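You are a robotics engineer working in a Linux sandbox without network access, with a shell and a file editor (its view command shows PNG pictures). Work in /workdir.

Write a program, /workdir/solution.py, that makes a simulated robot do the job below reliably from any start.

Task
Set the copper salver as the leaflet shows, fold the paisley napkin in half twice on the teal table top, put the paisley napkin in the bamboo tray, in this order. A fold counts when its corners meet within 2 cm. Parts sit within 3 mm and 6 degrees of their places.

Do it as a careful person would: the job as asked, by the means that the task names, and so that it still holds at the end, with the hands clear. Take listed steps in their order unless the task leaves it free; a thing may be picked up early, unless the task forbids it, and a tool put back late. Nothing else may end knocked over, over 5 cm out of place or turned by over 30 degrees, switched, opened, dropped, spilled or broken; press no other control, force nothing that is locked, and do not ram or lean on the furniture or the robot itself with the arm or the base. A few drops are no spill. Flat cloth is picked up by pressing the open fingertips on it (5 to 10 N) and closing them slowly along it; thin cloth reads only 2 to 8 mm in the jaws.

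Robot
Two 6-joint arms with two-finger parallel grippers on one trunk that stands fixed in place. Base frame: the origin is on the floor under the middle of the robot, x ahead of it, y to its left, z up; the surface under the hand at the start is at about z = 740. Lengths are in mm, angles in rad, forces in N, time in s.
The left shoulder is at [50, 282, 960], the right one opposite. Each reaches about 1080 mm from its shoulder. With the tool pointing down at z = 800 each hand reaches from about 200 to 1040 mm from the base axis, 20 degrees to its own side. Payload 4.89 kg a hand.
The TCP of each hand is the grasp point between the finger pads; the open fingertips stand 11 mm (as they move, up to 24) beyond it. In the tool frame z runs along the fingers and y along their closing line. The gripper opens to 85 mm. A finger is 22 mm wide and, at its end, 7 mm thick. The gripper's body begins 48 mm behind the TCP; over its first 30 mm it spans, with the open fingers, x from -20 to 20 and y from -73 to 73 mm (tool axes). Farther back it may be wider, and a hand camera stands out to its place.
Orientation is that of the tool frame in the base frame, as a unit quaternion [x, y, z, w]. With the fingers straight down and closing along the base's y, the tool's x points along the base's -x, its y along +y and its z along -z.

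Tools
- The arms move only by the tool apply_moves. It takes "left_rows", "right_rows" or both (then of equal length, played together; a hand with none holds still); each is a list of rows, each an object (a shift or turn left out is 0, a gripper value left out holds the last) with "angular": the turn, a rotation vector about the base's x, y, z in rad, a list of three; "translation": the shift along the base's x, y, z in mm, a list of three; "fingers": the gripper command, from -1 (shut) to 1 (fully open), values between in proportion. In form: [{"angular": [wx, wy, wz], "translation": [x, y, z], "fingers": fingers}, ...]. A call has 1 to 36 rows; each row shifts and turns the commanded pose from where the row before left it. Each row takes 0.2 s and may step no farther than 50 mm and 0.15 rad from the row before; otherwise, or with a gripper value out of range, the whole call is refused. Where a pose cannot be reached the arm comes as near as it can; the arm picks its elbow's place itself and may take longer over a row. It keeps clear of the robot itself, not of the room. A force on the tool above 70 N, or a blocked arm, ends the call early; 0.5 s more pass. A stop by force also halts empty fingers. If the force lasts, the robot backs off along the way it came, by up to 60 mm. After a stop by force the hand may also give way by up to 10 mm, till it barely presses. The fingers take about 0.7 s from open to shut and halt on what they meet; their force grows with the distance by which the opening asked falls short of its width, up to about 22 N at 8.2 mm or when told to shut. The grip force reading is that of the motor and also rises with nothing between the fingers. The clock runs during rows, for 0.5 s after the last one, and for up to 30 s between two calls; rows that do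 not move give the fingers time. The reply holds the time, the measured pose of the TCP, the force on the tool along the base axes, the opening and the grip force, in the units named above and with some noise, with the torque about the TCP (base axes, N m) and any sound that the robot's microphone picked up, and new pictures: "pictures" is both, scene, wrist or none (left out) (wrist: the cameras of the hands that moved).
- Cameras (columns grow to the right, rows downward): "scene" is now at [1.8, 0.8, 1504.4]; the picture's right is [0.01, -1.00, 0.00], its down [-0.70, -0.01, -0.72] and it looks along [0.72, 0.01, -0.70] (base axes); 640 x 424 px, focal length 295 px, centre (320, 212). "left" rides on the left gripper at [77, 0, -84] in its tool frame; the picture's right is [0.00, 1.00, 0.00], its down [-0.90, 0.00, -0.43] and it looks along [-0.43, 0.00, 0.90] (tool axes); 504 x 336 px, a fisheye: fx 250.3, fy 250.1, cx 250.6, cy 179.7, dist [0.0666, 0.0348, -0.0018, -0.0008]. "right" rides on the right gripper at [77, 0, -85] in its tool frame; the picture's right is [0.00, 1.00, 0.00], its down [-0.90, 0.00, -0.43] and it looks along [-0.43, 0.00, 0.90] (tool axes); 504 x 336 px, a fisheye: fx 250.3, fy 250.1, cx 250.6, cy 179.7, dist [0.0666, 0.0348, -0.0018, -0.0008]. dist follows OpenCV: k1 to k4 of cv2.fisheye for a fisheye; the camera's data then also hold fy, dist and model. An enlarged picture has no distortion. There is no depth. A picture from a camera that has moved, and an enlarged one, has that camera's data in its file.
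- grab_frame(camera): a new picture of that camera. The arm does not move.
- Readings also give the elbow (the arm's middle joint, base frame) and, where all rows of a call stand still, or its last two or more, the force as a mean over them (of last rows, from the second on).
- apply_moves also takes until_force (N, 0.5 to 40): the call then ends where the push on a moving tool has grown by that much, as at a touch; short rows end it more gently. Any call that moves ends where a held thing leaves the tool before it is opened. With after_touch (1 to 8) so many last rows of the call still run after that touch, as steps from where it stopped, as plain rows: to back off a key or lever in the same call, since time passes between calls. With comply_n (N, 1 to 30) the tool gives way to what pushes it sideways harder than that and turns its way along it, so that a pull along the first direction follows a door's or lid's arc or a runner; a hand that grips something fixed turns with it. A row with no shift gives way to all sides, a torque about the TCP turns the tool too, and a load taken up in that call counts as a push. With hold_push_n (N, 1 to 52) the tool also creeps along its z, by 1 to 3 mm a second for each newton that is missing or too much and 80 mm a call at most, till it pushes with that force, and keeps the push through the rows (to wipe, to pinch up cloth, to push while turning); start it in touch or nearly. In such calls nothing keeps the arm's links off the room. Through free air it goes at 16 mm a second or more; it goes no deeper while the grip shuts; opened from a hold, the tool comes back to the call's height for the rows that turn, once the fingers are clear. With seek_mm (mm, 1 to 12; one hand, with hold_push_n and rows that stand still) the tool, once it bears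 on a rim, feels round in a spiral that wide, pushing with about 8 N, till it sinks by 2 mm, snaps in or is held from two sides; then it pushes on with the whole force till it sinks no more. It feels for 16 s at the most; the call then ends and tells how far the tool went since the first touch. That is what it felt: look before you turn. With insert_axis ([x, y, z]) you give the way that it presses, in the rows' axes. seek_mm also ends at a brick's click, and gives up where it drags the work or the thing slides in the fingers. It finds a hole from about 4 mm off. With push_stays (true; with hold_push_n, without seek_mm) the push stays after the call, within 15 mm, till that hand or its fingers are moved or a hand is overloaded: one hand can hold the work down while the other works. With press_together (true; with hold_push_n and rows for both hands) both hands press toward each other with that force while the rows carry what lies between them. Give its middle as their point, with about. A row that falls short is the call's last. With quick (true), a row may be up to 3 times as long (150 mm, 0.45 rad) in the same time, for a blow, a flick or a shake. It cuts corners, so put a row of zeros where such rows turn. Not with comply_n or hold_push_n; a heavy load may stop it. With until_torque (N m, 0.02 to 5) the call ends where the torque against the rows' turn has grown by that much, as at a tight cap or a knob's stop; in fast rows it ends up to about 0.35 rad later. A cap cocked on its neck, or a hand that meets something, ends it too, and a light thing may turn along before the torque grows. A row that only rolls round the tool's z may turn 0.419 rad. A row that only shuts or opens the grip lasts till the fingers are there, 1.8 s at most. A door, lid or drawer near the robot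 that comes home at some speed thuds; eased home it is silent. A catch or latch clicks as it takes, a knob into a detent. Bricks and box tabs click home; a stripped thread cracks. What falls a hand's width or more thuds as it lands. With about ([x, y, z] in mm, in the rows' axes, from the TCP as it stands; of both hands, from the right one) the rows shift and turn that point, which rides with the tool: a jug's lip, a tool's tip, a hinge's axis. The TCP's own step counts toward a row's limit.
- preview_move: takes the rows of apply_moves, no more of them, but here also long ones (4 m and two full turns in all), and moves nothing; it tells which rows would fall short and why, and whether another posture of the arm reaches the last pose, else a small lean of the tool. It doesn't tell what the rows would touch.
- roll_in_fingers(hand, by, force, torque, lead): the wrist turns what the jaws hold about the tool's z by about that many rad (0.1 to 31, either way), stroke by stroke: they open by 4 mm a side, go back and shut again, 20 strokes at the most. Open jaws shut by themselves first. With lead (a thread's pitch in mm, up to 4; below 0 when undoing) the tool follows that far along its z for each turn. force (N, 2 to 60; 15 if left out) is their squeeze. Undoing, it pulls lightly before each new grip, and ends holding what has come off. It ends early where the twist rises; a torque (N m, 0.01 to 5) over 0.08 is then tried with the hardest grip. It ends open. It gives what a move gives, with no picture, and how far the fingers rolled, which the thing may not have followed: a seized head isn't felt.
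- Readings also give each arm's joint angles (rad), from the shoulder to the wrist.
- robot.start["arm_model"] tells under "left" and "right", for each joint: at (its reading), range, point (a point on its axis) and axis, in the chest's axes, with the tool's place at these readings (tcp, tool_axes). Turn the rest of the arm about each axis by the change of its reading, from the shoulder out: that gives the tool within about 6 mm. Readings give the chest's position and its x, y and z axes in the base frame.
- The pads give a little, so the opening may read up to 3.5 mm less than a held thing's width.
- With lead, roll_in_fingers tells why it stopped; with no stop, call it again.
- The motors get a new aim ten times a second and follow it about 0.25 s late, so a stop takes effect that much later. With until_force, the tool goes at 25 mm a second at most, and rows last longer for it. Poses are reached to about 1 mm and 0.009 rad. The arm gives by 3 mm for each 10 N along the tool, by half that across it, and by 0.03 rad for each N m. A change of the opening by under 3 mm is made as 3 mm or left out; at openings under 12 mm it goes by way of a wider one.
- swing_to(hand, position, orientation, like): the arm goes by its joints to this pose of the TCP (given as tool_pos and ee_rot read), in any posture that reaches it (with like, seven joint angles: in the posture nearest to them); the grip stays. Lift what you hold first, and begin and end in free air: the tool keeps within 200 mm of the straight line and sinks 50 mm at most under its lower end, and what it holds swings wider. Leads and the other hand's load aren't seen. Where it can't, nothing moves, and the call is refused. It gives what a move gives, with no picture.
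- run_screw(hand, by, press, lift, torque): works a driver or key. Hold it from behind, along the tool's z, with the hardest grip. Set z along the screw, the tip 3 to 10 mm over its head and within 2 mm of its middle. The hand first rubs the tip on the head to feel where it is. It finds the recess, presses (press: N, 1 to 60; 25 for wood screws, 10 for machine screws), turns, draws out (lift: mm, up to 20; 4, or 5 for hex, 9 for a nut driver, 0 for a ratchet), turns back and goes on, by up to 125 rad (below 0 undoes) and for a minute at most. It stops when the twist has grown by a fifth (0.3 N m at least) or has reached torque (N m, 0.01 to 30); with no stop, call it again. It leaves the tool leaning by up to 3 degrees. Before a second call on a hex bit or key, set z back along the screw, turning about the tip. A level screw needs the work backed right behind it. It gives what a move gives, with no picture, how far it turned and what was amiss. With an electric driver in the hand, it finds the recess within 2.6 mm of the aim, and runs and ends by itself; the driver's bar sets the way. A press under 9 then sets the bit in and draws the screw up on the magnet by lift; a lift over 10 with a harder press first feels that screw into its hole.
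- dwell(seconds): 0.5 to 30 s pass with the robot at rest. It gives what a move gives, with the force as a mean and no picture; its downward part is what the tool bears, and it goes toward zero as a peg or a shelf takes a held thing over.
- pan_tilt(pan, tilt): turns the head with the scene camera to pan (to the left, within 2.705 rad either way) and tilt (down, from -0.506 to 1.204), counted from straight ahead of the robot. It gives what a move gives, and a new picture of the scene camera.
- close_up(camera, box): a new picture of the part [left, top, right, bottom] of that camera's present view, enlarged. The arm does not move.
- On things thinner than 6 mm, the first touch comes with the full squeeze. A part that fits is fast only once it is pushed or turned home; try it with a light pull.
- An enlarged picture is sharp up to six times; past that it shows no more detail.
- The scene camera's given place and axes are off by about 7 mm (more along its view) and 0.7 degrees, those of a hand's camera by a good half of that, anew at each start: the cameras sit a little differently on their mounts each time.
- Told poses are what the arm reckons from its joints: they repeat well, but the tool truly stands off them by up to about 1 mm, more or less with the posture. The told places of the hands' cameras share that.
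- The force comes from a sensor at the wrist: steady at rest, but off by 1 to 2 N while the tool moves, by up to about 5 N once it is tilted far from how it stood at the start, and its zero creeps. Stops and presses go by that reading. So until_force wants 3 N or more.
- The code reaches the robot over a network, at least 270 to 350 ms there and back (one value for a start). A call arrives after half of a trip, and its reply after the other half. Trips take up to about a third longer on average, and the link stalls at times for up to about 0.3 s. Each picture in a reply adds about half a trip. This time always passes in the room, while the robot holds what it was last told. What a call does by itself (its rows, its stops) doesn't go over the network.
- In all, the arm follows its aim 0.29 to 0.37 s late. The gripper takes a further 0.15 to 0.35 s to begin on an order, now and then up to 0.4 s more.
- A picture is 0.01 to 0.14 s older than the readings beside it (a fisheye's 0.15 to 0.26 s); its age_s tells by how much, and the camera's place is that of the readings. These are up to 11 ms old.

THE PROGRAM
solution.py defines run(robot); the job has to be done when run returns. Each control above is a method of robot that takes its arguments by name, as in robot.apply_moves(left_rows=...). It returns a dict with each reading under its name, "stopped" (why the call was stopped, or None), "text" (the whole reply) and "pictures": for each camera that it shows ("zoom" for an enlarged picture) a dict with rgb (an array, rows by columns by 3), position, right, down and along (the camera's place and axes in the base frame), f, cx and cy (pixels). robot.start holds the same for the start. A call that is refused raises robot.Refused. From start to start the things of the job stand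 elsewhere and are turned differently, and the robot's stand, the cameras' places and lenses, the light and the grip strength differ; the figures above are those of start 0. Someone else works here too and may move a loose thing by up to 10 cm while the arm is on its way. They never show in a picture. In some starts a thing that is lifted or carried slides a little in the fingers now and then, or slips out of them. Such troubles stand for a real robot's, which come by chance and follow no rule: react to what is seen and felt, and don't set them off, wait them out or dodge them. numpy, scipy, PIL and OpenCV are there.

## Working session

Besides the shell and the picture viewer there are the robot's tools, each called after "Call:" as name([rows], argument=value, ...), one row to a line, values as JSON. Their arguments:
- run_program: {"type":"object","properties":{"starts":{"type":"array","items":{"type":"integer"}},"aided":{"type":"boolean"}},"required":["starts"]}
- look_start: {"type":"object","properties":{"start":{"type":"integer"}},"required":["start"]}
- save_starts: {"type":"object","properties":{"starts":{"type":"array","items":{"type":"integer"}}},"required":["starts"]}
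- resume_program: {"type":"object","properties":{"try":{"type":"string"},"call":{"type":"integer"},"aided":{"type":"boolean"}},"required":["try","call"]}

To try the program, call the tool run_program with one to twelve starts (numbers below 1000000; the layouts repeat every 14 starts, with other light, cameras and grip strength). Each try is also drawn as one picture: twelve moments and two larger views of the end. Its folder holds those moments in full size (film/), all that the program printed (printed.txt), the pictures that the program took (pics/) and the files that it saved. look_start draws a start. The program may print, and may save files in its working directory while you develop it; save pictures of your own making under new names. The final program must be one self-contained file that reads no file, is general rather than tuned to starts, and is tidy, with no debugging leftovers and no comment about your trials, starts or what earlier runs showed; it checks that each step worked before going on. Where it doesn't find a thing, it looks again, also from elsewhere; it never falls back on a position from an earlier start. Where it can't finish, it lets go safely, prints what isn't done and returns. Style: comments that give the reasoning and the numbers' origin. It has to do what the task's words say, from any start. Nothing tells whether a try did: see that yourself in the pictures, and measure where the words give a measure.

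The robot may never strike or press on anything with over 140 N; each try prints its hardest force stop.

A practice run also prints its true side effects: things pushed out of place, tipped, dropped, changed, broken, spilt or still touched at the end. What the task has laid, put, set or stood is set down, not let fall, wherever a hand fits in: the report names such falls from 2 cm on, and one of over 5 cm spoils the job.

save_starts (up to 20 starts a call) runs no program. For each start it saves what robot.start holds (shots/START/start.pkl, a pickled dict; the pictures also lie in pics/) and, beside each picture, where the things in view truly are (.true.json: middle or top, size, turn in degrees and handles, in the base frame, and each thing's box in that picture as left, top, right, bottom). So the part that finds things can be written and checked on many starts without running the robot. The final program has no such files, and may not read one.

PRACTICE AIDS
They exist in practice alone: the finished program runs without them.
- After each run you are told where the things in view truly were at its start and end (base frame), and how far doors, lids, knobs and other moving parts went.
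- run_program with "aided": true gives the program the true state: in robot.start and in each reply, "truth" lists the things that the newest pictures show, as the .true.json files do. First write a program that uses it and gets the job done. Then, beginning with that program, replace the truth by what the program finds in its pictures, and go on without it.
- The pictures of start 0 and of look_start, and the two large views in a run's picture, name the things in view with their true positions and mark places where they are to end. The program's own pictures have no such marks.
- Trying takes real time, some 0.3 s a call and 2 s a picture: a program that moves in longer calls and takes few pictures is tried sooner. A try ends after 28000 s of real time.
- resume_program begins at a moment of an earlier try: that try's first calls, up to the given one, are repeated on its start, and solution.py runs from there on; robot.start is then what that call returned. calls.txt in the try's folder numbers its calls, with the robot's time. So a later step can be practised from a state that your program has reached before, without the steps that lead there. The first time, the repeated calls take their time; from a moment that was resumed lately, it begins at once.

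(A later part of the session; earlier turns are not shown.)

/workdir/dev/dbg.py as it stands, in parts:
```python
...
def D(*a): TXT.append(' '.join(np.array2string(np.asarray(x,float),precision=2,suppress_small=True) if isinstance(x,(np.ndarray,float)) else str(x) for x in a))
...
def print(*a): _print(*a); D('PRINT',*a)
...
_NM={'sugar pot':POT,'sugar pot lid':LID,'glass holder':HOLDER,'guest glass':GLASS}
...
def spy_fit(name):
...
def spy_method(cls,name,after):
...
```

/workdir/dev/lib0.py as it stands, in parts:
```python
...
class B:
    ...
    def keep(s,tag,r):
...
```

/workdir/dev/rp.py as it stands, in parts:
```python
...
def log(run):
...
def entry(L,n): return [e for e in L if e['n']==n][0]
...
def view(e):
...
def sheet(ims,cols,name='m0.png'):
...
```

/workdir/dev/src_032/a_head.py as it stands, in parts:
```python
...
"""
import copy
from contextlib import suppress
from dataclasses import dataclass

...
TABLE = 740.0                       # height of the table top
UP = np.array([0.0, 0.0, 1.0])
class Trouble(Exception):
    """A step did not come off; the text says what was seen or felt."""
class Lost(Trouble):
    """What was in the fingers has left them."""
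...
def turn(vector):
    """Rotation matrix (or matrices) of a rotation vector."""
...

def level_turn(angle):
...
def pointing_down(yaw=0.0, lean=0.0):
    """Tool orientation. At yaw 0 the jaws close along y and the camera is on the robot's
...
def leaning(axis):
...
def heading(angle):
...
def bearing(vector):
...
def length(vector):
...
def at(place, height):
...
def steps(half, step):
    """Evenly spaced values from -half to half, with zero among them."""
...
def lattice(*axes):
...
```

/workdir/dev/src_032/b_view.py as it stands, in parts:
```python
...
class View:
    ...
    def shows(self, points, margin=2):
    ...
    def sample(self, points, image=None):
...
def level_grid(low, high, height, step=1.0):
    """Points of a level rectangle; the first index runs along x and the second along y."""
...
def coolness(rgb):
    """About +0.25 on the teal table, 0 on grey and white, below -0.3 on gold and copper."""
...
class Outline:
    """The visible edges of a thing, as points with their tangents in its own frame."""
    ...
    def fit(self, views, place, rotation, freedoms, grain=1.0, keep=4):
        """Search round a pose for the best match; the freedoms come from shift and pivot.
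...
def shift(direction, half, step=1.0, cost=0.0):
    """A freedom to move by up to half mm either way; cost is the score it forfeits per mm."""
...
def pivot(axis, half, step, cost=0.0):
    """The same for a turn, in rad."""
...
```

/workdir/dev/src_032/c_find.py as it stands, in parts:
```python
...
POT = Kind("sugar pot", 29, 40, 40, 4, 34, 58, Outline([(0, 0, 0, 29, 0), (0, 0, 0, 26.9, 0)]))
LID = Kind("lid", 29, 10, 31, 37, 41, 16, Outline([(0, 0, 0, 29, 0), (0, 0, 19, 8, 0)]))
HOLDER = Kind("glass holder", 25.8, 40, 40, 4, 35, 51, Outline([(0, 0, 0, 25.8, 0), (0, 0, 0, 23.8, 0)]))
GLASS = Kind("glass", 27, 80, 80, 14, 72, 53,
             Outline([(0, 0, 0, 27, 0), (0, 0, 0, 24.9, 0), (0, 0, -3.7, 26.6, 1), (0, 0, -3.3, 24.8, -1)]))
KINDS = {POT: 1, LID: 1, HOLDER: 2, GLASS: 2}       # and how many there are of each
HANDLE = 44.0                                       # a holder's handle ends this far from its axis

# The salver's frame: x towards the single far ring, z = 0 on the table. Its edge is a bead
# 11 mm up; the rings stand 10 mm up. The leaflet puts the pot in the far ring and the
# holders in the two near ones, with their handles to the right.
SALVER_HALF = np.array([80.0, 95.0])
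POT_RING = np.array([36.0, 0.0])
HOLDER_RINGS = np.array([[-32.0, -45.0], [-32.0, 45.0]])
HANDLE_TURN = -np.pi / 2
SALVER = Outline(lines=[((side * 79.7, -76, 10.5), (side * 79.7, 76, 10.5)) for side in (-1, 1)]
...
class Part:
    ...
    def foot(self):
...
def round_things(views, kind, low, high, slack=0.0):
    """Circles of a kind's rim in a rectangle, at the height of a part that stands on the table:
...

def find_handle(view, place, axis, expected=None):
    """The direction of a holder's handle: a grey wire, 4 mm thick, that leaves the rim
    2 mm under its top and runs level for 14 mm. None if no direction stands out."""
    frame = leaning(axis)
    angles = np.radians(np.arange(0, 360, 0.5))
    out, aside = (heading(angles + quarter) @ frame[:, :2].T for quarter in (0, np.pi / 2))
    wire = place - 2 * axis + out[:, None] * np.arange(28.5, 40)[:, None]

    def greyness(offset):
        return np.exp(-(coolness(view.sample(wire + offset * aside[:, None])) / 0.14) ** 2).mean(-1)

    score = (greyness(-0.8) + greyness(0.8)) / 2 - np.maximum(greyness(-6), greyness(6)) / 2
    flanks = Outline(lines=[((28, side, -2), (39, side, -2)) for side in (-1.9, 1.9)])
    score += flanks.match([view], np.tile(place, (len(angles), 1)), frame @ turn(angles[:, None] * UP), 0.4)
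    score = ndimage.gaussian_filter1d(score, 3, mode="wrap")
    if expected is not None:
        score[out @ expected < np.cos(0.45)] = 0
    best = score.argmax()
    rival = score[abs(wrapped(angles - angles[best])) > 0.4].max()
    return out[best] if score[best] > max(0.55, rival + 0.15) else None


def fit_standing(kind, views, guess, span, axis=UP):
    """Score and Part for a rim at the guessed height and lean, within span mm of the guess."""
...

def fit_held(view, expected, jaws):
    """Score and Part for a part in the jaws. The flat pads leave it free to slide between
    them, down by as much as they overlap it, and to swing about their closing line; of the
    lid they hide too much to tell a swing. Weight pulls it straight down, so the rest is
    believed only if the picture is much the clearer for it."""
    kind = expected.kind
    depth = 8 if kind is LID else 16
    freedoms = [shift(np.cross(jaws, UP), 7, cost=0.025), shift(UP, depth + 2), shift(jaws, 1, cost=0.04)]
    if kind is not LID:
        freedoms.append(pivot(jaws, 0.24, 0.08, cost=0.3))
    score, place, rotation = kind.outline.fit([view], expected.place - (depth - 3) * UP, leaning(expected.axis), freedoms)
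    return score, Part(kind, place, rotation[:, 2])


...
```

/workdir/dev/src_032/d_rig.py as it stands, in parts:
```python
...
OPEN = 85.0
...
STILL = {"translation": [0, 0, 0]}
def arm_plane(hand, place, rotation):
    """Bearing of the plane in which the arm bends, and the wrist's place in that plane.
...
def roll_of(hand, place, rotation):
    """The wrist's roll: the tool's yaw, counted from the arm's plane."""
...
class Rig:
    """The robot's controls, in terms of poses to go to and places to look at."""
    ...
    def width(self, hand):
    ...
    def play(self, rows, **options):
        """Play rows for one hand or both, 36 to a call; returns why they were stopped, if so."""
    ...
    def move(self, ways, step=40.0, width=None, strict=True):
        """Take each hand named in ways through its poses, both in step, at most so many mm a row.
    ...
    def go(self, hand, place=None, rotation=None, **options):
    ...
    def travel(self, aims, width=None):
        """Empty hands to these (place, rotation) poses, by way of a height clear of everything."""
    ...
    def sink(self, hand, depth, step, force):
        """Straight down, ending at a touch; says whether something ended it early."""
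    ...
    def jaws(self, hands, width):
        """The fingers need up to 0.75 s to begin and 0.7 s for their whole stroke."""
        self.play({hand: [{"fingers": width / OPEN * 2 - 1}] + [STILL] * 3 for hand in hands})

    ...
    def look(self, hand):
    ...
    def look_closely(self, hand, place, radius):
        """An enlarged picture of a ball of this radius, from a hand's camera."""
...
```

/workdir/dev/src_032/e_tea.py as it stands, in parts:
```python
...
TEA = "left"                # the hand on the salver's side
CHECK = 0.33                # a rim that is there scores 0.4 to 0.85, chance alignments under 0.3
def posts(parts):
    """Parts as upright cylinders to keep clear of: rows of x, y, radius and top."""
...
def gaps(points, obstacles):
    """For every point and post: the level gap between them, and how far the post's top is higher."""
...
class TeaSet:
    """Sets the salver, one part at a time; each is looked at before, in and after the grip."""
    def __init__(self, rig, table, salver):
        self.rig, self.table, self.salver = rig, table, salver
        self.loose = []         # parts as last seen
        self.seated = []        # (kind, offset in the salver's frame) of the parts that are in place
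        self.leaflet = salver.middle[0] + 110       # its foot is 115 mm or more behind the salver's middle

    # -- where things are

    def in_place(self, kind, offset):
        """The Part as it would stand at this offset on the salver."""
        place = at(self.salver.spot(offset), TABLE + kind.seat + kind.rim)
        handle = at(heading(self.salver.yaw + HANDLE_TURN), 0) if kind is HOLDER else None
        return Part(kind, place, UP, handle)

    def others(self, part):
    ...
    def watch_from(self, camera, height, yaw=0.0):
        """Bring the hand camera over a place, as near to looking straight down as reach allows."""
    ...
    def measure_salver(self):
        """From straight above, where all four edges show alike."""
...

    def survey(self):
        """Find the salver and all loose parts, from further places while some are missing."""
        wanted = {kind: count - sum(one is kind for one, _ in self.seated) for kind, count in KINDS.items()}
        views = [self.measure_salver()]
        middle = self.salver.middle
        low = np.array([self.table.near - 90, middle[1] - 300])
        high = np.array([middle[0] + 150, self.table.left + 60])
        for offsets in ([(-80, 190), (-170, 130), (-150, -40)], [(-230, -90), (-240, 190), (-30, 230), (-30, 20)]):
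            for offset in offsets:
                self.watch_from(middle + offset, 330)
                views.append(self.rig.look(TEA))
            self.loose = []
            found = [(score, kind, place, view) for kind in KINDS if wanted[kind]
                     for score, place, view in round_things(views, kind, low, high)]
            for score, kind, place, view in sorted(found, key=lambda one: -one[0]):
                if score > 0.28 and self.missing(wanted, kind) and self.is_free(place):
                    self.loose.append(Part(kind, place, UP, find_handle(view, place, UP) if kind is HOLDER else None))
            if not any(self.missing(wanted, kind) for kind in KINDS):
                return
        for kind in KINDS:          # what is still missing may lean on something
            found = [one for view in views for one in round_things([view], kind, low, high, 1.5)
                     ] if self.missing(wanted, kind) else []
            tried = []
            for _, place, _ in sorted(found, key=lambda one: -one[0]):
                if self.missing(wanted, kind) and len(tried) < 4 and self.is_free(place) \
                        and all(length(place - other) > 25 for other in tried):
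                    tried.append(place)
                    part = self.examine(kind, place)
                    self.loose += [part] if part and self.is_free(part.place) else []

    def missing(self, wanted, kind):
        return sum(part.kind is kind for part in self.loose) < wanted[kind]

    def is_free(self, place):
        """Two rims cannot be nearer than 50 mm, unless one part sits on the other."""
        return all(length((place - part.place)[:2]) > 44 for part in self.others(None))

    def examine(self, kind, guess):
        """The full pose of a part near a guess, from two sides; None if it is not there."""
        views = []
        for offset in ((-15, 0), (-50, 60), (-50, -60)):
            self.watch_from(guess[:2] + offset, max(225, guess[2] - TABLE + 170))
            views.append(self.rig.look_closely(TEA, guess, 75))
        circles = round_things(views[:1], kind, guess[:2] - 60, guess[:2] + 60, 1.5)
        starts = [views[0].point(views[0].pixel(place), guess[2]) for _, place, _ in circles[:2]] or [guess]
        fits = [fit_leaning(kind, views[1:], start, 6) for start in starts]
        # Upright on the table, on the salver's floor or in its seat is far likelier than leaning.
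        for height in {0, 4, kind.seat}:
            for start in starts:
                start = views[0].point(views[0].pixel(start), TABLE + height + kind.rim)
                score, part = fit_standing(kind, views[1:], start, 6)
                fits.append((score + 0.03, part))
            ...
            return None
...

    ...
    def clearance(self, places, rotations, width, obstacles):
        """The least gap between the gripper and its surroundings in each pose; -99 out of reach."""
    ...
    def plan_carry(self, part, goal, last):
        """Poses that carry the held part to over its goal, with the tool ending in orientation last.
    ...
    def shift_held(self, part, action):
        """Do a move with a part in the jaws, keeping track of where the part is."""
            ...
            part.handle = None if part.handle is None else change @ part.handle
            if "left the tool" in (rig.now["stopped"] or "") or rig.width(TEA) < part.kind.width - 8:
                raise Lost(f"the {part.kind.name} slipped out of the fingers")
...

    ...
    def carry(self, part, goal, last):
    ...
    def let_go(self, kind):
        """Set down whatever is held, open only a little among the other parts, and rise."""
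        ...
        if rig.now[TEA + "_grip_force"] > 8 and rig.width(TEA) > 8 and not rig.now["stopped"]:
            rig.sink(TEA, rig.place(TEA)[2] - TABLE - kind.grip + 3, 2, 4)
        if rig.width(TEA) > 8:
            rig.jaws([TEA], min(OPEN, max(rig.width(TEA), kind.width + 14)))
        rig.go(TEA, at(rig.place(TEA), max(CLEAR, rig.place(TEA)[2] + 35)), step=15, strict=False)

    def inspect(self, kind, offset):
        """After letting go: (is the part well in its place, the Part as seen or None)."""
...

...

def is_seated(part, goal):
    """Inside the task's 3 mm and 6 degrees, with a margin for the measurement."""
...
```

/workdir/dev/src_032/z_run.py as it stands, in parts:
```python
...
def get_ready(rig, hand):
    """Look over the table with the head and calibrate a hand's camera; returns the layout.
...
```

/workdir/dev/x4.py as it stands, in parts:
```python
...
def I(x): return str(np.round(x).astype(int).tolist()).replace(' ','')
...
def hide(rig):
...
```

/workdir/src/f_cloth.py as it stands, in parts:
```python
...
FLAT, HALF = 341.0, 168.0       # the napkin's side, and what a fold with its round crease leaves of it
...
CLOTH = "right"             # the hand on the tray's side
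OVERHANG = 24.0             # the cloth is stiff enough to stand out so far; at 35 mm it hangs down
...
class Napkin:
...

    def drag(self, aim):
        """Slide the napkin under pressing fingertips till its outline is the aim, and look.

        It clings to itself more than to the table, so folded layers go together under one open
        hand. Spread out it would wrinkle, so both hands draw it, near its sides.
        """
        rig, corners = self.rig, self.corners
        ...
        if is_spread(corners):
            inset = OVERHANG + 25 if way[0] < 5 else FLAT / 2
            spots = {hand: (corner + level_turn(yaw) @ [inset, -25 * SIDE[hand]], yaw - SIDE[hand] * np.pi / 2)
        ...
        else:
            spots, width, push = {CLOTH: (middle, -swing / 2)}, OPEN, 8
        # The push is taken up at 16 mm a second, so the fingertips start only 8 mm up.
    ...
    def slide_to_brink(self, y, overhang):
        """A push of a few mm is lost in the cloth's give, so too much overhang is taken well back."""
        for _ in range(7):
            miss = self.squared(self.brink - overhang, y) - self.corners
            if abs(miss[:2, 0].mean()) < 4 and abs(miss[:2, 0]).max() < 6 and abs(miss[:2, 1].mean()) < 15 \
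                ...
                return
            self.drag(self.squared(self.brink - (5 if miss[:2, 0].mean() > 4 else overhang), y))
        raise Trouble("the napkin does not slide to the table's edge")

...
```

View /workdir/m0.png

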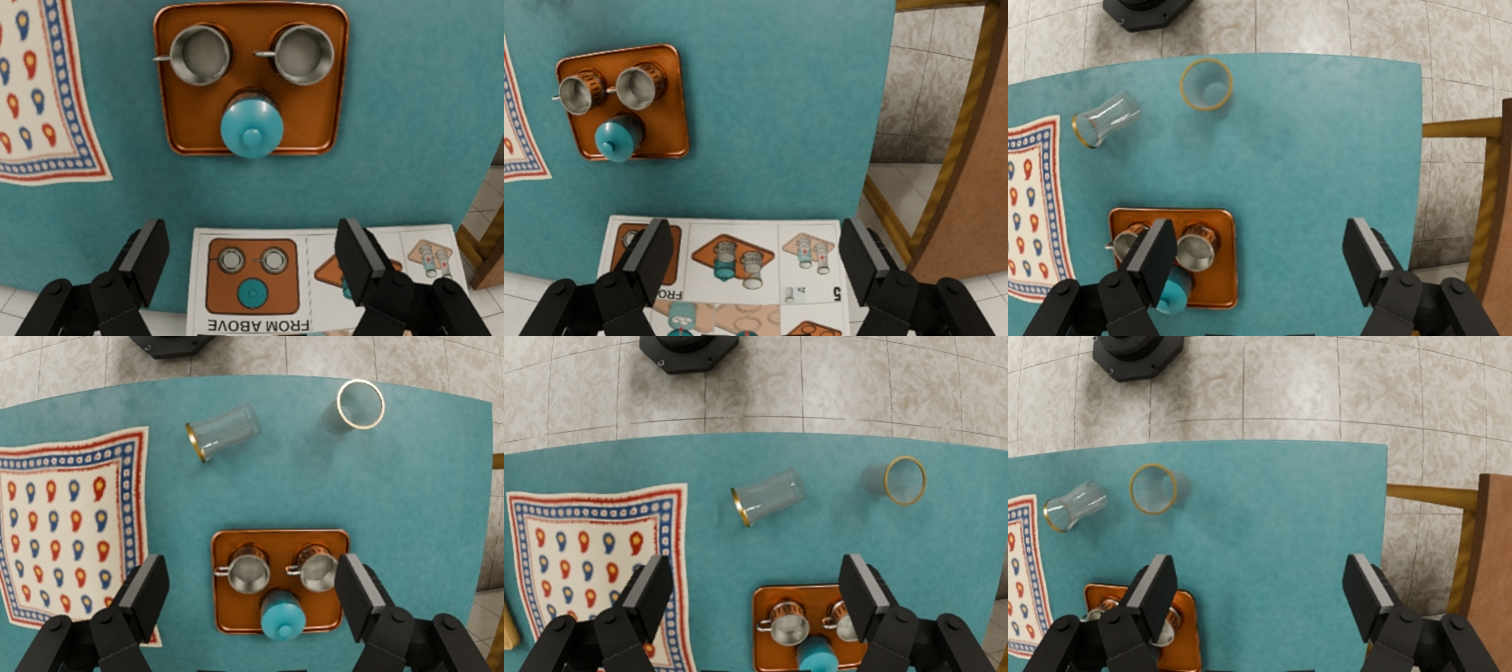

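```bash
cd /workdir; grep -h 'slipped' runs/*/printed.txt | sort | uniq -c; grep -l 'glass slipped' runs/*/printed.txt; python3 - <<'E'
exec(open('dev/rp.py').read())
L=log('031_start52'); 
out=[]
for e in L:
    if e['n']>166 and e['cam']=='left':
        v=view(e); P=np.array([721,308,764.])
        if v.shows(P,30): out.append((v.focal[0]/length(P-v.eye),e['n'],np.round(v.eye-P)))
out.sort(key=lambda o:-o[0]); print(out[:8])
ims=[]
g=level_grid((721-60,308-60),(721+60,308+60),765,0.3)
for o in out[:4]+[(0,178,0),(0,176,0)]:
    ims.append(view(entry(L,o[1])).sample(g)[::-1,::-1])
sheet(ims,3)
E
```

```text
      1 Again: the glass holder slipped out of the fingers
      1 Again: the glass slipped out of the fingers
      2 Again: the lid slipped out of the fingers
      1 Again: the sugar pot slipped out of the fingers
runs/031_start52/printed.txt
[(np.float64(0.8094861675168673), 178, array([-21., -18., 308.])), (np.float64(0.8088992223358825), 438, array([-21., -18., 308.])), (np.float64(0.8087767254453166), 358, array([-21., -18., 308.])), (np.float64(0.8081261662856252), 478, array([-21., -18., 308.])), (np.float64(0.8078770715069198), 238, array([-20., -19., 309.])), (np.float64(0.80694598099746), 318, array([-20., -19., 309.])), (np.float64(0.8069020619319783), 398, array([-20., -19., 309.])), (np.float64(0.8066549126468426), 518, array([-19., -18., 309.]))]
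```

View /workdir/m0.png

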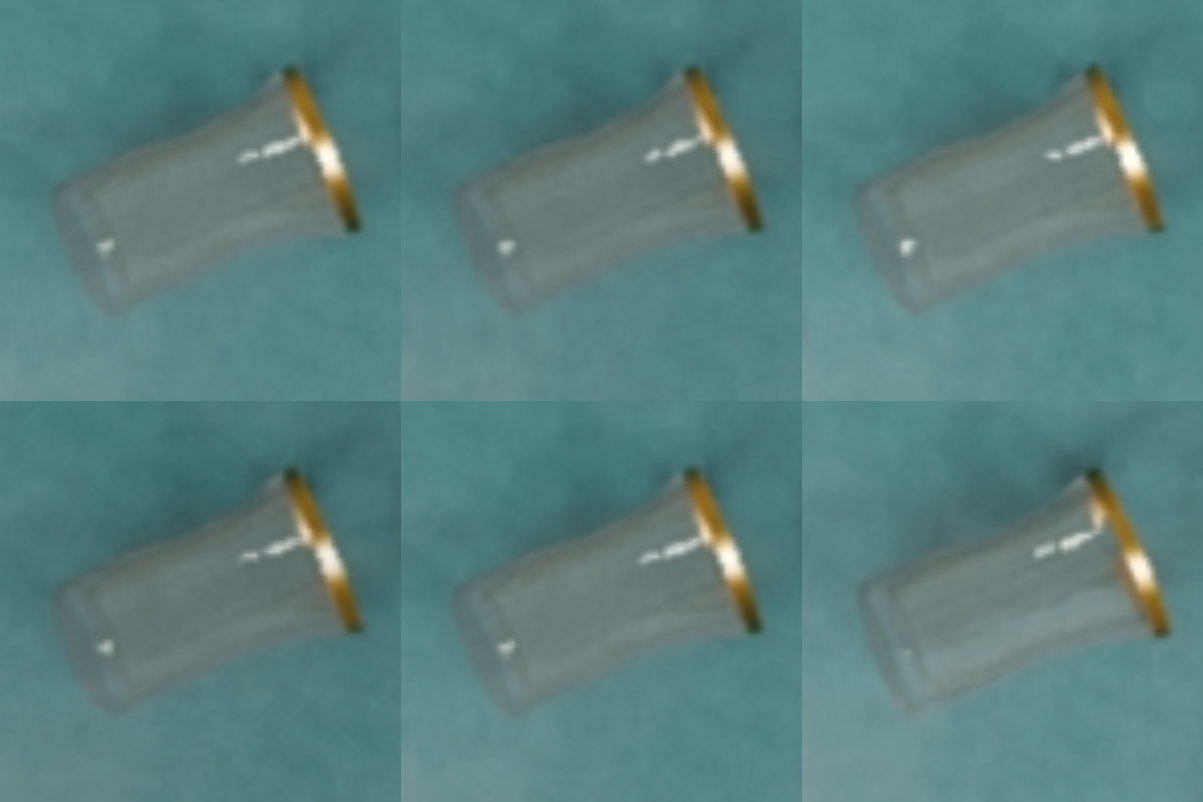

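```bash
cd /workdir; cat > dev/h1.py <<'E'
exec(open('/workdir/dev/rp.py').read())
PROFILE = [(26.6, -4), (23, -17), (21.3, -32), (22, -60), (21.5, -79)]
FALLEN = Outline([(0, 0, 0, 27, 0), (0, 0, -3.7, 26.6, 1), (0, 0, -80, 21, 1)],
                 [((0, side * r, z), (0, side * s, w)) for (r, z), (s, w) in zip(PROFILE, PROFILE[1:]) for side in (-1, 1)])
def lying(yaw): return turn(yaw * UP) @ turn([0, np.radians(86), 0])
def fit_fallen(views, place, yaw, span):
    freedoms = [shift((1, 0, 0), span, 2), shift((0, 1, 0), span, 2), shift(UP, 3, 3), pivot(UP, 0.24, 0.08)]
    score, place, rotation = FALLEN.fit(views, place, lying(yaw), freedoms, grain=2)
    return score, Part(GLASS, place, rotation[:, 2])
def rims_on_edge(views, low, high):
    grid = level_grid(low, high, TABLE + GLASS.radius, 3)
    golds = [cv2.GaussianBlur(cv2.morphologyEx(np.clip(-coolness(view.rgb), -0.3, 0.3), cv2.MORPH_TOPHAT, np.ones((9, 9))), (0, 0), 1.5) for view in views]
    yaws = np.arange(0, np.pi, 0.15)
    scores = np.zeros((len(yaws), *grid.shape[:2]))
    for score, yaw in zip(scores, yaws):
        for spot in 26 * heading(np.linspace(-1.8, 1.8, 9)):
            points = grid + at(spot[1] * heading(yaw + np.pi / 2), spot[0])
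            score += np.median([view.sample(points, gold) for view, gold in zip(views, golds)], 0) / 9
    best = scores.max(0)
    rows, cols = np.nonzero((best == ndimage.maximum_filter(best, 15)) & (best > 0.03))
    return sorted(((best[i, j], grid[i, j], yaws[scores[:, i, j].argmax()]) for i, j in zip(rows, cols)), key=lambda one: -one[0])
if __name__=='__main__':
    L=log('031_start52'); views=[view(entry(L,n)) for n in range(170,183,2)]
    t=time.time(); F=rims_on_edge(views,(548,80),(1078,720)); print(time.time()-t)
    for s,p,y in F[:14]:
        print('%.3f'%s,p,'%.2f'%y,[('%.2f'%a,np.round(b.place).tolist(),int(np.degrees(bearing(b.axis)))) for a,b in (fit_fallen([v for v in views if v.shows(p,10)],p,y+k,6) for k in (0,np.pi))])
    print(time.time()-t)
E
python3 dev/h1.py
```

```text
6.101117849349976
0.128 [734. 272. 767.] 1.95 [('0.19', [736.0, 272.0, 764.0], 112), ('0.31', [737.0, 270.0, 766.0], -66)]
0.074 [935. 185. 767.] 1.05 [('0.05', [927.0, 186.0, 769.0], 86), ('0.05', [939.0, 182.0, 764.0], -110)]
0.074 [863. 191. 767.] 1.50 [('0.05', [869.0, 185.0, 762.0], 99), ('0.07', [872.0, 195.0, 772.0], -93)]
0.074 [905. 206. 767.] 1.20 [('0.03', [906.0, 208.0, 766.0], 68), ('0.05', [906.0, 191.0, 753.0], -121)]
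0.062 [992. 188. 767.] 1.35 [('0.13', [997.0, 175.0, 765.0], 107), ('0.05', [996.0, 193.0, 772.0], -115)]
0.058 [758. 185. 767.] 1.65 [('0.14', [750.0, 176.0, 761.0], 81), ('0.09', [751.0, 193.0, 772.0], -76)]
0.045 [893. 314. 767.] 0.30 [('0.09', [884.0, 315.0, 755.0], 27), ('0.10', [895.0, 310.0, 755.0], 178)]
0.037 [1007.  104.  767.] 2.70 [('0.10', [1007.0, 97.0, 771.0], 145), ('0.13', [1009.0, 96.0, 768.0], -47)]
0.032 [731. 446. 767.] 0.75 [('0.08', [734.0, 443.0, 762.0], 12), ('0.06', [731.0, 441.0, 768.0], -150)]
0.032 [917. 269. 767.] 0.75 [('0.04', [911.0, 262.0, 771.0], 27), ('0.06', [924.0, 272.0, 764.0], -119)]
0.032 [875. 281. 767.] 1.80 [('0.05', [871.0, 283.0, 774.0], 96), ('0.15', [872.0, 286.0, 757.0], -90)]
37.35527729988098
```

```bash
cd /workdir; cp -r src dev/src_042; python3 - <<'E'
import re
def sub(f,a,b,n=1):
    s=open(f).read(); assert s.count(a)>=1,(f,a[:60]); assert n!=1 or s.count(a)==1,(f,a[:60],s.count(a)); open(f,'w').write(s.replace(a,b))
c='src/c_find.py'; e='src/e_tea.py'
sub(c,'''KINDS = {POT: 1, LID: 1, HOLDER: 2, GLASS: 2}       # and how many there are of each
HANDLE = 44.0                                       # a holder's handle ends this far from its axis
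''','''KINDS = (POT, LID, HOLDER, GLASS)
HANDLE = 44.0       # a holder's handle ends this far from its axis

# A glass on its side also shows its flanks, here as (radius, height): a flare over a straight body.
FLANK = [(26.6, -4), (23, -17), (21.3, -32), (22, -60), (21.5, -79)]
FALLEN = Outline([(0, 0, 0, 27, 0), (0, 0, -3.7, 26.6, 1), (0, 0, -80, 21, 1)],
                 [[(0, side * radius, z) for radius, z in ends] for ends in zip(FLANK, FLANK[1:]) for side in (-1, 1)])
''')
sub(c,'''# 11 mm up; the rings stand 10 mm up. The leaflet puts the pot in the far ring and the
# holders in the two near ones, with their handles to the right.
SALVER_HALF = np.array([80.0, 95.0])
POT_RING = np.array([36.0, 0.0])
HOLDER_RINGS = np.array([[-32.0, -45.0], [-32.0, 45.0]])
HANDLE_TURN''','''# 11 mm up; the rings stand 10 mm up. The leaflet's steps, as (kind, ring), put the pot in the
# far ring and the holders in the two near ones, with their handles to the right. Of each pair
# the right one comes first, so that nothing has to be carried over the other.
SALVER_HALF = np.array([80.0, 95.0])
RINGS = np.array([[36.0, 0.0], [-32.0, -45.0], [-32.0, 45.0]])
STEPS = [(POT, 0), (LID, 0), (HOLDER, 1), (HOLDER, 2), (GLASS, 1), (GLASS, 2)]
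HANDLE_TURN''')
sub(c,'''def find_handle(''','''def rims_on_edge(views, low, high):
    """Where in a rectangle the rim of a fallen glass may be: (score, place, yaw of its axis), best
    first. Most views must show a thin warm line all along the upper half of an upright circle."""
    grid = level_grid(low, high, TABLE + GLASS.radius, 3)
    lines = [cv2.morphologyEx(np.clip(-coolness(view.rgb), -0.3, 0.3), cv2.MORPH_TOPHAT, np.ones((9, 9))) for view in views]
    lines = [cv2.GaussianBlur(one, (0, 0), 1.5) for one in lines]
    yaws = np.arange(0, np.pi, 0.15)
    scores = np.zeros((len(yaws), *grid.shape[:2]))
    for score, yaw in zip(scores, yaws):
        for up, aside in 26 * heading(np.linspace(-1.8, 1.8, 9)):
            points = grid + at(aside * heading(yaw + np.pi / 2), up)
            score += np.median([view.sample(points, one) for view, one in zip(views, lines)], 0)
    best = scores.max(0)
    rows, cols = np.nonzero((best == ndimage.maximum_filter(best, 15)) & (best > 0.3))
    return sorted(((best[i, j], grid[i, j], yaws[scores[:, i, j].argmax()]) for i, j in zip(rows, cols)),
                  key=lambda one: -one[0])


def find_handle(''')
sub(c,'''def fit_held(''','''def fit_fallen(views, guess, yaw):
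    """Score and Part for a glass that lies with its axis near that yaw; its wide rim lifts it by 4 degrees."""
    freedoms = [shift((1, 0, 0), 8, 2), shift((0, 1, 0), 8, 2), shift(UP, 6, 3), pivot(UP, 0.32, 0.08)]
    score, place, rotation = FALLEN.fit(views, guess, turn(yaw * UP) @ turn([0, np.radians(86), 0]), freedoms, grain=2)
    return score, Part(GLASS, place, rotation[:, 2])


def fit_held(''')

sub(e,'''        self.loose = []         # parts as last seen
        self.seated = []        # (kind, offset in the salver's frame) of the parts that are in place
''','''        self.loose = []                 # parts as last seen
        self.seated = []                # the steps that are done
        self.seats = RINGS.copy()       # where the part in each ring stands, in the salver's frame
''')
sub(e,'''    def in_place(self, kind, offset):
        """The Part as it would stand at this offset on the salver."""
        place = at(self.salver.spot(offset), TABLE + kind.seat + kind.rim)''','''    def pending(self):
        return [step for step in STEPS if step not in self.seated]

    def missing(self, kind):
        return sum(part.kind is kind for part in self.loose) < sum(one is kind for one, _ in self.pending())

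    def in_place(self, kind, ring):
        """The Part as it would stand in this ring, or on the part that is in it."""
        offset = (RINGS if kind in (POT, HOLDER) else self.seats)[ring]
        place = at(self.salver.spot(offset), TABLE + kind.seat + kind.rim)''')
s=open(e).read()
i=s.index('    def survey(self):'); j=s.index('        circles = round_things(views[:1], kind')
s=s[:i]+'''    def survey(self):
        """Find the salver and all loose parts, from further places while some are missing."""
        views = [self.measure_salver()]
        middle = self.salver.middle
        low = np.array([self.table.near - 90, middle[1] - 300])
        high = np.array([middle[0] + 150, self.table.left + 60])
        for offsets in ([(-80, 190), (-170, 130), (-150, -40)], [(-230, -90), (-240, 190), (-30, 230), (-30, 20)]):
            for offset in offsets:
                self.watch_from(middle + offset, 330)
                views.append(self.rig.look(TEA))
            self.loose = []
            found = [(score, kind, place, view) for kind in KINDS if self.missing(kind)
                     for score, place, view in round_things(views, kind, low, high)]
            for score, kind, place, view in sorted(found, key=lambda one: -one[0]):
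                if score > 0.28 and self.missing(kind) and self.is_free(place):
                    self.loose.append(Part(kind, place, UP, find_handle(view, place, UP) if kind is HOLDER else None))
            if not any(map(self.missing, KINDS)):
                return
        for kind in KINDS:
            strays = self.strays(kind, views, low, high)
            while self.missing(kind) and (part := next(strays, None)):
                self.loose.append(part)

    def strays(self, kind, views, low, high):
        """Parts of a kind that do not stand on the table, as after a slip: they may sit on the
        part that they belong on, lean on something, or, the tall glasses, lie on their side."""
        for ring in [ring for one, ring in self.pending() if one is kind and ring in dict(self.seated).values()]:
            yield from filter(None, [self.examine(kind, self.in_place(kind, ring).place)])
        for _, place, yaw in rims_on_edge(views, low, high)[:3] if kind is GLASS else []:
            close = self.views_round(place, 95)
            score, part = max((fit_fallen(close, place, yaw + way) for way in (0, np.pi)), key=lambda one: one[0])
            if score > CHECK:
                yield part
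        tried = []
        for _, place, _ in sorted((one for view in views for one in round_things([view], kind, low, high, 1.5)),
                                  key=lambda one: -one[0]):
            if len(tried) < 4 and self.is_free(place) and all(length(place - other) > 25 for other in tried):
                tried.append(place)
                part = self.examine(kind, place)
                if part and self.is_free(part.place):
                    yield part

    def is_free(self, place):
        """Two rims cannot be nearer than 50 mm, unless one part sits on the other."""
        return all(length((place - part.place)[:2]) > 44 for part in self.others(None))

    def views_round(self, place, radius):
        """Close views of a ball, from above and from two sides."""
        views = []
        for offset in ((-15, 0), (-50, 60), (-50, -60)):
            self.watch_from(place[:2] + offset, max(225, place[2] - TABLE + 170))
            views.append(self.rig.look_closely(TEA, place, radius))
        return views

    def examine(self, kind, guess):
        """The full pose of a part near a guess; None if it is not there."""
        views = self.views_round(guess, 75)
'''+s[j:]
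s=s.replace("and ring in dict(self.seated).values()]","and any(ring == own for _, own in self.seated)]")
s=s.replace("rig.width(TEA) < part.kind.width - 8:","rig.width(TEA) < 0.6 * part.kind.width:")
s=s.replace("rig.sink(TEA, rig.place(TEA)[2] - TABLE - kind.grip + 3, 2, 4)","rig.sink(TEA, rig.place(TEA)[2] - TABLE - 26, 2, 4)")
i=s.index('    def inspect(self'); j=s.index('def is_seated')
s=s[:i]+'''    def stand_up(self, glass):
        """Stand a fallen glass on a free spot of the table, to be taken from there as usual.

        It is gripped round its straight body, 44 mm wide, where its weight has no lever. The tool
        leans over from the rim's side, so that a quarter turn leaves it leaning the other way.
        """
        rig, obstacles = self.rig, posts(self.others(glass))
        spots = level_grid((self.table.near + 70, self.salver.middle[1] - 90),
                           (self.salver.middle[0] - 140, self.table.left - 70), TABLE + GLASS.rim, 15).reshape(-1, 3)
        room = np.minimum(gaps(spots, obstacles)[0].min(-1), 80)
        goal = Part(GLASS, spots[(room - 0.1 * length(spots - glass.foot)).argmax()], UP)
        changes = turn(steps(3, 0.1)[:, None] * UP) @ leaning(glass.axis).T
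        plans = []
        for lean, camera in lattice([0.75, 0.6, 0.45], [0, np.pi]):
            first = turn(bearing(glass.axis) * UP) @ turn([0, lean, 0]) @ pointing_down(camera)
            hold = 38 * glass.axis - 10 * first[:, 2]       # 10 mm back keeps the palm off the rim
            take, put, last = glass.foot + hold, goal.foot + changes @ hold, changes @ first
            room = np.minimum(self.clearance(take, first, 70, obstacles), self.clearance(put, last, 70, obstacles))
            outward = (last[:, :2, 2] * heading(arm_plane(TEA, put, last)[0])).sum(-1)     # spares the wrist's range
            worth = np.minimum(room, 12) + 4 * lean + outward - abs(roll_of(TEA, take, first) - roll_of(TEA, put, last))
            plans.append((worth.max(), take, first, last[worth.argmax()]))
        worth, take, first, last = max(plans, key=lambda one: one[0])
        if worth < -8:
            raise Trouble("there is no room or no reach to stand the fallen glass up")
        try:
            rig.travel({TEA: (take + 50 * UP, first)}, width=70)
            if rig.sink(TEA, 50, 4, 5):
                raise Trouble("the fingers met something on their way round the fallen glass")
            rig.jaws([TEA], 0)
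            if abs(rig.width(TEA) - 44) > 6:
                raise Trouble(f"the jaws closed to {rig.width(TEA):.0f} mm, which is not the fallen glass")
            self.carry(glass, goal, last)
        finally:
            self.let_go(GLASS)

    def inspect(self, kind, ring):
        """With the hand empty: (is the part well in its place, the Part as seen or None)."""
        self.measure_salver()
        goal = self.in_place(kind, ring)
        view = self.rig.look_closely(TEA, goal.place, 56)
        score, part = fit_standing(kind, [view], goal.place, 6)
        if kind is HOLDER:
            part.handle = find_handle(view, part.place, UP)
        if score < CHECK + 0.07 or not is_seated(part, goal):
            part = self.examine(kind, goal.place)
        return part is not None and is_seated(part, goal), part

    def review(self):
        """A mishap may have knocked what was in place; what is seen out of its seat is loose again."""
        topmost = {ring: kind for kind, ring in self.seated}
        for ring, kind in topmost.items():
            if all(length(part.place[:2] - self.salver.spot(RINGS[ring])) > 30 for part in self.loose):
                done, part = self.inspect(kind, ring)
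                if part and not done:
                    self.seated.remove((kind, ring))
                    self.loose.append(part)

    def set_part(self, kind, ring):
        """Bring the nearest part of a kind to a ring, or onto the part that stands there."""
        there = [part for part in self.loose if part.kind is kind]
        if not there:
            raise Trouble(f"no loose {kind.name} was found")
        part = min(there, key=lambda one: length(one.place[:2] - self.salver.spot(RINGS[ring])))
        if part.tilt > 1.2:
            return self.stand_up(part)
        for last in (False, False, True):
            try:
                goal = self.in_place(kind, ring)
                self.put(part, goal, self.take(part, goal))
            finally:
                self.let_go(kind)
            self.loose = [one for one in self.loose if one is not part]
            done, part = self.inspect(kind, ring)
            if done:
                break
            if last or part is None:
                raise Trouble(f"the {kind.name} does not sit as it should")
            print(f"Again: the {kind.name} does not sit as it should")
        if kind in (POT, HOLDER):       # it is within the ring's play of the middle, and the picture is good to 1 mm
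            self.seats[ring] = ((part.place[:2] - self.salver.middle) @ level_turn(self.salver.yaw) + RINGS[ring]) / 2
        self.seated.append((kind, ring))

    def set_all(self):
        problem, tries = None, Counter()
        while self.pending():
            tries[self.pending()[0]] += 1
            if max(tries.values()) > 8:
                raise problem or Trouble("the salver's parts do not stay in place")
            try:
                self.survey()
                if problem:
                    self.review()
                problem = None
                self.set_part(*self.pending()[0])
            except Trouble as trouble:
                problem = trouble
                print(f"Again: {problem}")


'''+s[j:]
open(e,'w').write(s)
sub('src/a_head.py','import copy\n','import copy\nfrom collections import Counter\n')
E
grep -n "POT_RING\|HOLDER_RINGS\|wanted" src/[ce]_*.py; dev/mk.sh
```

```text
(no output)
```

```bash
cd /workdir; python3 - <<'E'
exec(open('dev/rp.py').read())
for s in (82,83,84,85,86,87,88,89,90,91,92,93):
    L=log('042_start%d'%s)
    es=[e for e in L if 'measure' in e['tag'] and e['cam']=='right']
    print(s,' '.join('%d:L%.1f/R%.1f'%(e['n'],e['state']['left_contact_force'][2],e['state']['right_contact_force'][2]) for e in es[2::max(1,len(es)//5)]))
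L=log('042_start86'); ims=[]
for n in (220,226,262):
    e=entry(L,n); im=e['pic']['rgb']; im=cv2.resize(im,(500,int(500*im.shape[0]/im.shape[1])),interpolation=cv2.INTER_AREA); ims.append(im)
sheet(ims,3)
E
sed -n 220,234p runs/042_start86/calls.txt | tr '\n' ';'
```

```text
82 216:L-0.2/R0.4 224:L0.1/R-0.7 242:L0.3/R-0.2 260:L0.1/R0.7 269:L0.1/R0.1 285:L0.1/R-0.7
83 228:L0.3/R0.0 246:L0.2/R-0.3 258:L-0.4/R0.2 272:L0.0/R0.0 285:L-0.5/R-0.2 297:L0.3/R-0.4
84 214:L0.0/R-0.6 232:L-0.1/R-0.8 244:L0.3/R-0.4 258:L0.1/R-0.9 271:L0.5/R-0.5 283:L-0.1/R-0.5
85 242:L-0.1/R0.0 260:L0.2/R0.0 272:L0.1/R0.9 290:L0.0/R-0.6 299:L0.3/R0.5 315:L0.4/R0.7
86 218:L0.6/R1.3 250:L0.8/R1.1 282:L0.5/R0.3 314:L-0.1/R0.8 356:L0.6/R0.8 395:L0.8/R0.5
87 214:L0.3/R-0.1 234:L-0.1/R-0.8 252:L0.0/R-1.2 273:L-0.1/R-1.1 291:L-0.1/R-0.4
88 214:L0.4/R-0.1 232:L0.2/R-0.1 244:L0.5/R0.2 258:L0.4/R0.0 271:L0.2/R-0.5 283:L0.7/R-0.6
89 296:L-0.4/R-0.4 314:L0.3/R-0.4 326:L-0.2/R-0.4 340:L0.4/R-0.6 353:L0.2/R-0.3 365:L-0.6/R-0.3
90 230:L0.0/R0.1 248:L-0.2/R-0.2 260:L-0.2/R-0.3 274:L-0.3/R0.1 287:L-0.1/R-0.2 299:L-0.2/R-0.4
91 216:L0.0/R-0.4 224:L0.2/R-0.3 242:L-0.5/R-0.9 260:L-0.5/R-0.1 269:L0.0/R-0.9 285:L-0.2/R-0.9
92 233:L-0.3/R0.2 241:L-0.1/R-0.3 259:L0.0/R0.0 277:L-0.1/R0.0 286:L0.1/R-0.7 302:L-0.5/R-0.6
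93 217:L0.0/R0.2 235:L0.5/R-0.6 247:L0.2/R0.1 261:L0.4/R0.0 274:L0.6/R-0.1 286:L0.5/R-0.1
220 410.5 s close_up;221 416.8 s apply_moves;222 418.8 s apply_moves;223 422.6 s apply_moves;224 424.8 s apply_moves;225 429.2 s apply_moves;226 429.6 s close_up;227 435.5 s apply_moves;228 437.5 s apply_moves;229 439.3 s apply_moves;230 441.5 s apply_moves;231 445.9 s apply_moves;232 446.2 s close_up;233 452.1 s apply_moves;234 454.0 s apply_moves;
```

View /workdir/m0.png

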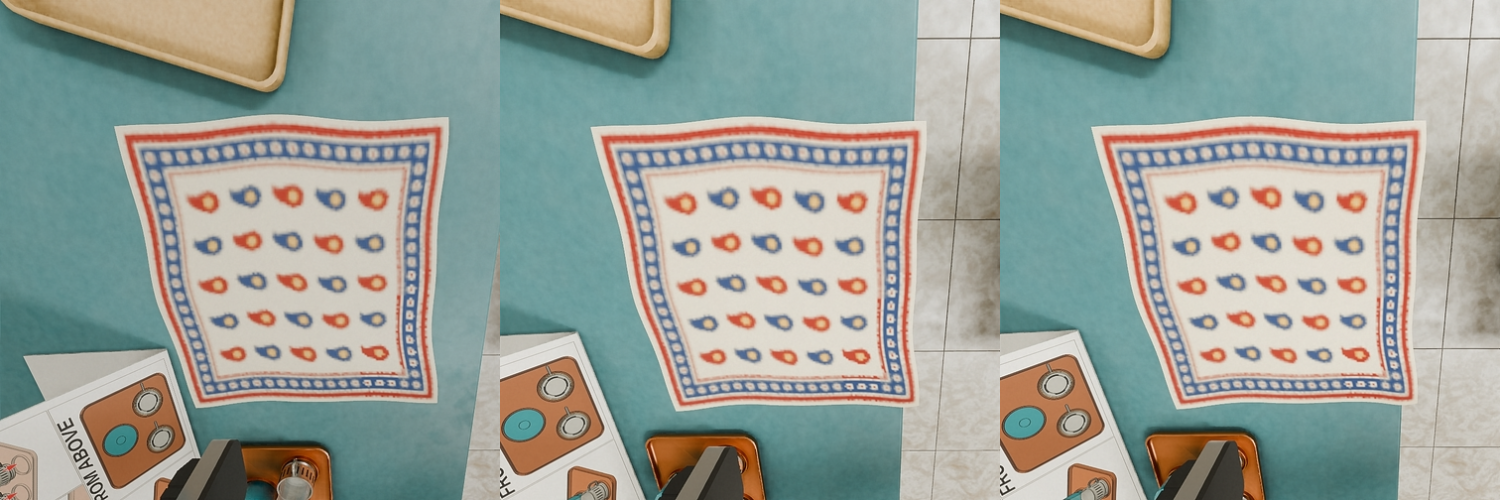

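```bash
cd /workdir; python3 - <<'E'
def sub(f,a,b):
    s=open(f).read(); assert s.count(a)==1,(f,a[:60],s.count(a)); open(f,'w').write(s.replace(a,b))
f='src/f_cloth.py'
sub('src/d_rig.py','[{"fingers": width / OPEN * 2 - 1}] + [STILL] * 3','[{"fingers": min(width / OPEN * 2 - 1, 1)}] + [STILL] * 3')
sub('src/e_tea.py','min(OPEN, max(rig.width(TEA), kind.width + 14))','max(rig.width(TEA), kind.width + 14)')
sub(f,'''    def drag(self, aim):
        """Slide the napkin under pressing fingertips till its outline is the aim, and look.

        It clings to itself more than to the table, so folded layers go together under one open
        hand. Spread out it would wrinkle, so both hands draw it, near its sides.
''','''    def drag(self, aim, beyond=0):
        """Slide the napkin under pressing fingertips till its outline is the aim, and look.

        It clings to itself more than to the table, so folded layers go together under one open
        hand. Spread out it would wrinkle, so both hands draw it, near its sides. They press so
        many mm beyond their usual spots.
''')
sub(f,"inset = OVERHANG + 25 if way[0] < 5 else FLAT / 2","inset = beyond + (OVERHANG + 25 if way[0] < 5 else FLAT / 2)")
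sub(f,"{CLOTH: (middle, -swing / 2)}","{CLOTH: (middle + [beyond, 0], -swing / 2)}")
sub(f,'''        """A push of a few mm is lost in the cloth's give, so too much overhang is taken well back."""
        for _ in range(7):''','''        """A push of a few mm is lost in the cloth's give, so too much overhang is taken well back.
        Fingertips that slid over the cloth would do so again, so each try presses another spot."""
        for beyond in (0, 8, 16, 4, 12, 20, 0):''')
sub(f,"else overhang), y))\n        raise","else overhang), y), beyond)\n        raise")
E
cat > dev/x6.py <<'E'

# fuzz: let parts go in mid-carry (dev only)
DROPS=Counter(); RNG=[None]
_carry=TeaSet.carry
def carry(self,part,goal,last):
    rig=self.rig; key=len(self.seated)
    if DROPS[key]>=WANT[part.kind] or part.tilt>.3 or goal.foot[2]<741: return _carry(self,part,goal,last)
    DROPS[key]+=1; frac=RNG[0].uniform(.15,1.15)
    self.shift_held(part, lambda: rig.go(TEA, rig.place(TEA) + 12 * UP, step=10))
    way=self.plan_carry(part,goal,last); play=rig.play
    def cut(rows,**k):
        r=rows[TEA]; i=max(1,min(len(r)-1,int(frac*len(r)))); r=[dict(x) for x in r[:i+3]]; r[i]['fingers']=(part.kind.width+12)/OPEN*2-1
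        return play({TEA:r},**k)
    rig.play=cut
    try: rig.move({TEA:way},step=25,strict=False)
    finally: rig.play=play
    rig.robot.dwell(seconds=1.5); r=rig.robot.grab_frame(camera='scene')
    D('DROP',part.kind.name,key,'%.2f'%frac,'hand-goal',I(rig.place(TEA)-goal.foot-part.kind.grip*UP))
    raise Lost('dropped')
TeaSet.carry=carry
def short(): return ' '.join('%s%s/%d'%(t['name'].split()[-1][0],I(np.array(t['centre'])-[0,0,740]),t['tilt']) for t in TRUTH['t'] if t['name'] in _NM and (t['tilt']>2 or t['centre'][2]-740>_NM[t['name']].top/2+1))
spy_method(TeaSet,'survey',lambda s,r:D('   true',short()))
spy_method(TeaSet,'stand_up',lambda s,r,*a:D(TRUTH['n'],'stood'))
spy_method(TeaSet,'examine',lambda s,r,k,g:D(TRUTH['n'],'examine',k.name,I(g),None if r is None else (I(r.place),int(np.degrees(r.tilt)))))
spy_method(TeaSet,'review',lambda s,r:D(TRUTH['n'],'review',len(s.seated)))
spy_fit('fit_fallen')
WANT={POT:1,LID:1,HOLDER:1,GLASS:2}
def fuzz(robot):
    global _print; keep=_print; _print=lambda *a:None
    RNG[0]=np.random.default_rng(int(robot.start['pictures']['scene']['rgb'].sum()))
    rig=Rig(robot); table,salver,_,_=get_ready(rig,TEA); tea=TeaSet(rig,table,salver)
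    try: tea.set_all(); keep('OK')
    except Trouble as t: keep('FAIL',len(tea.seated),t)
    finally: _print=keep
    hide(rig)
_run=fuzz
E
dev/mk.sh dev/dbg.py dev/x4.py dev/x6.py
```

```text
(no output)
```

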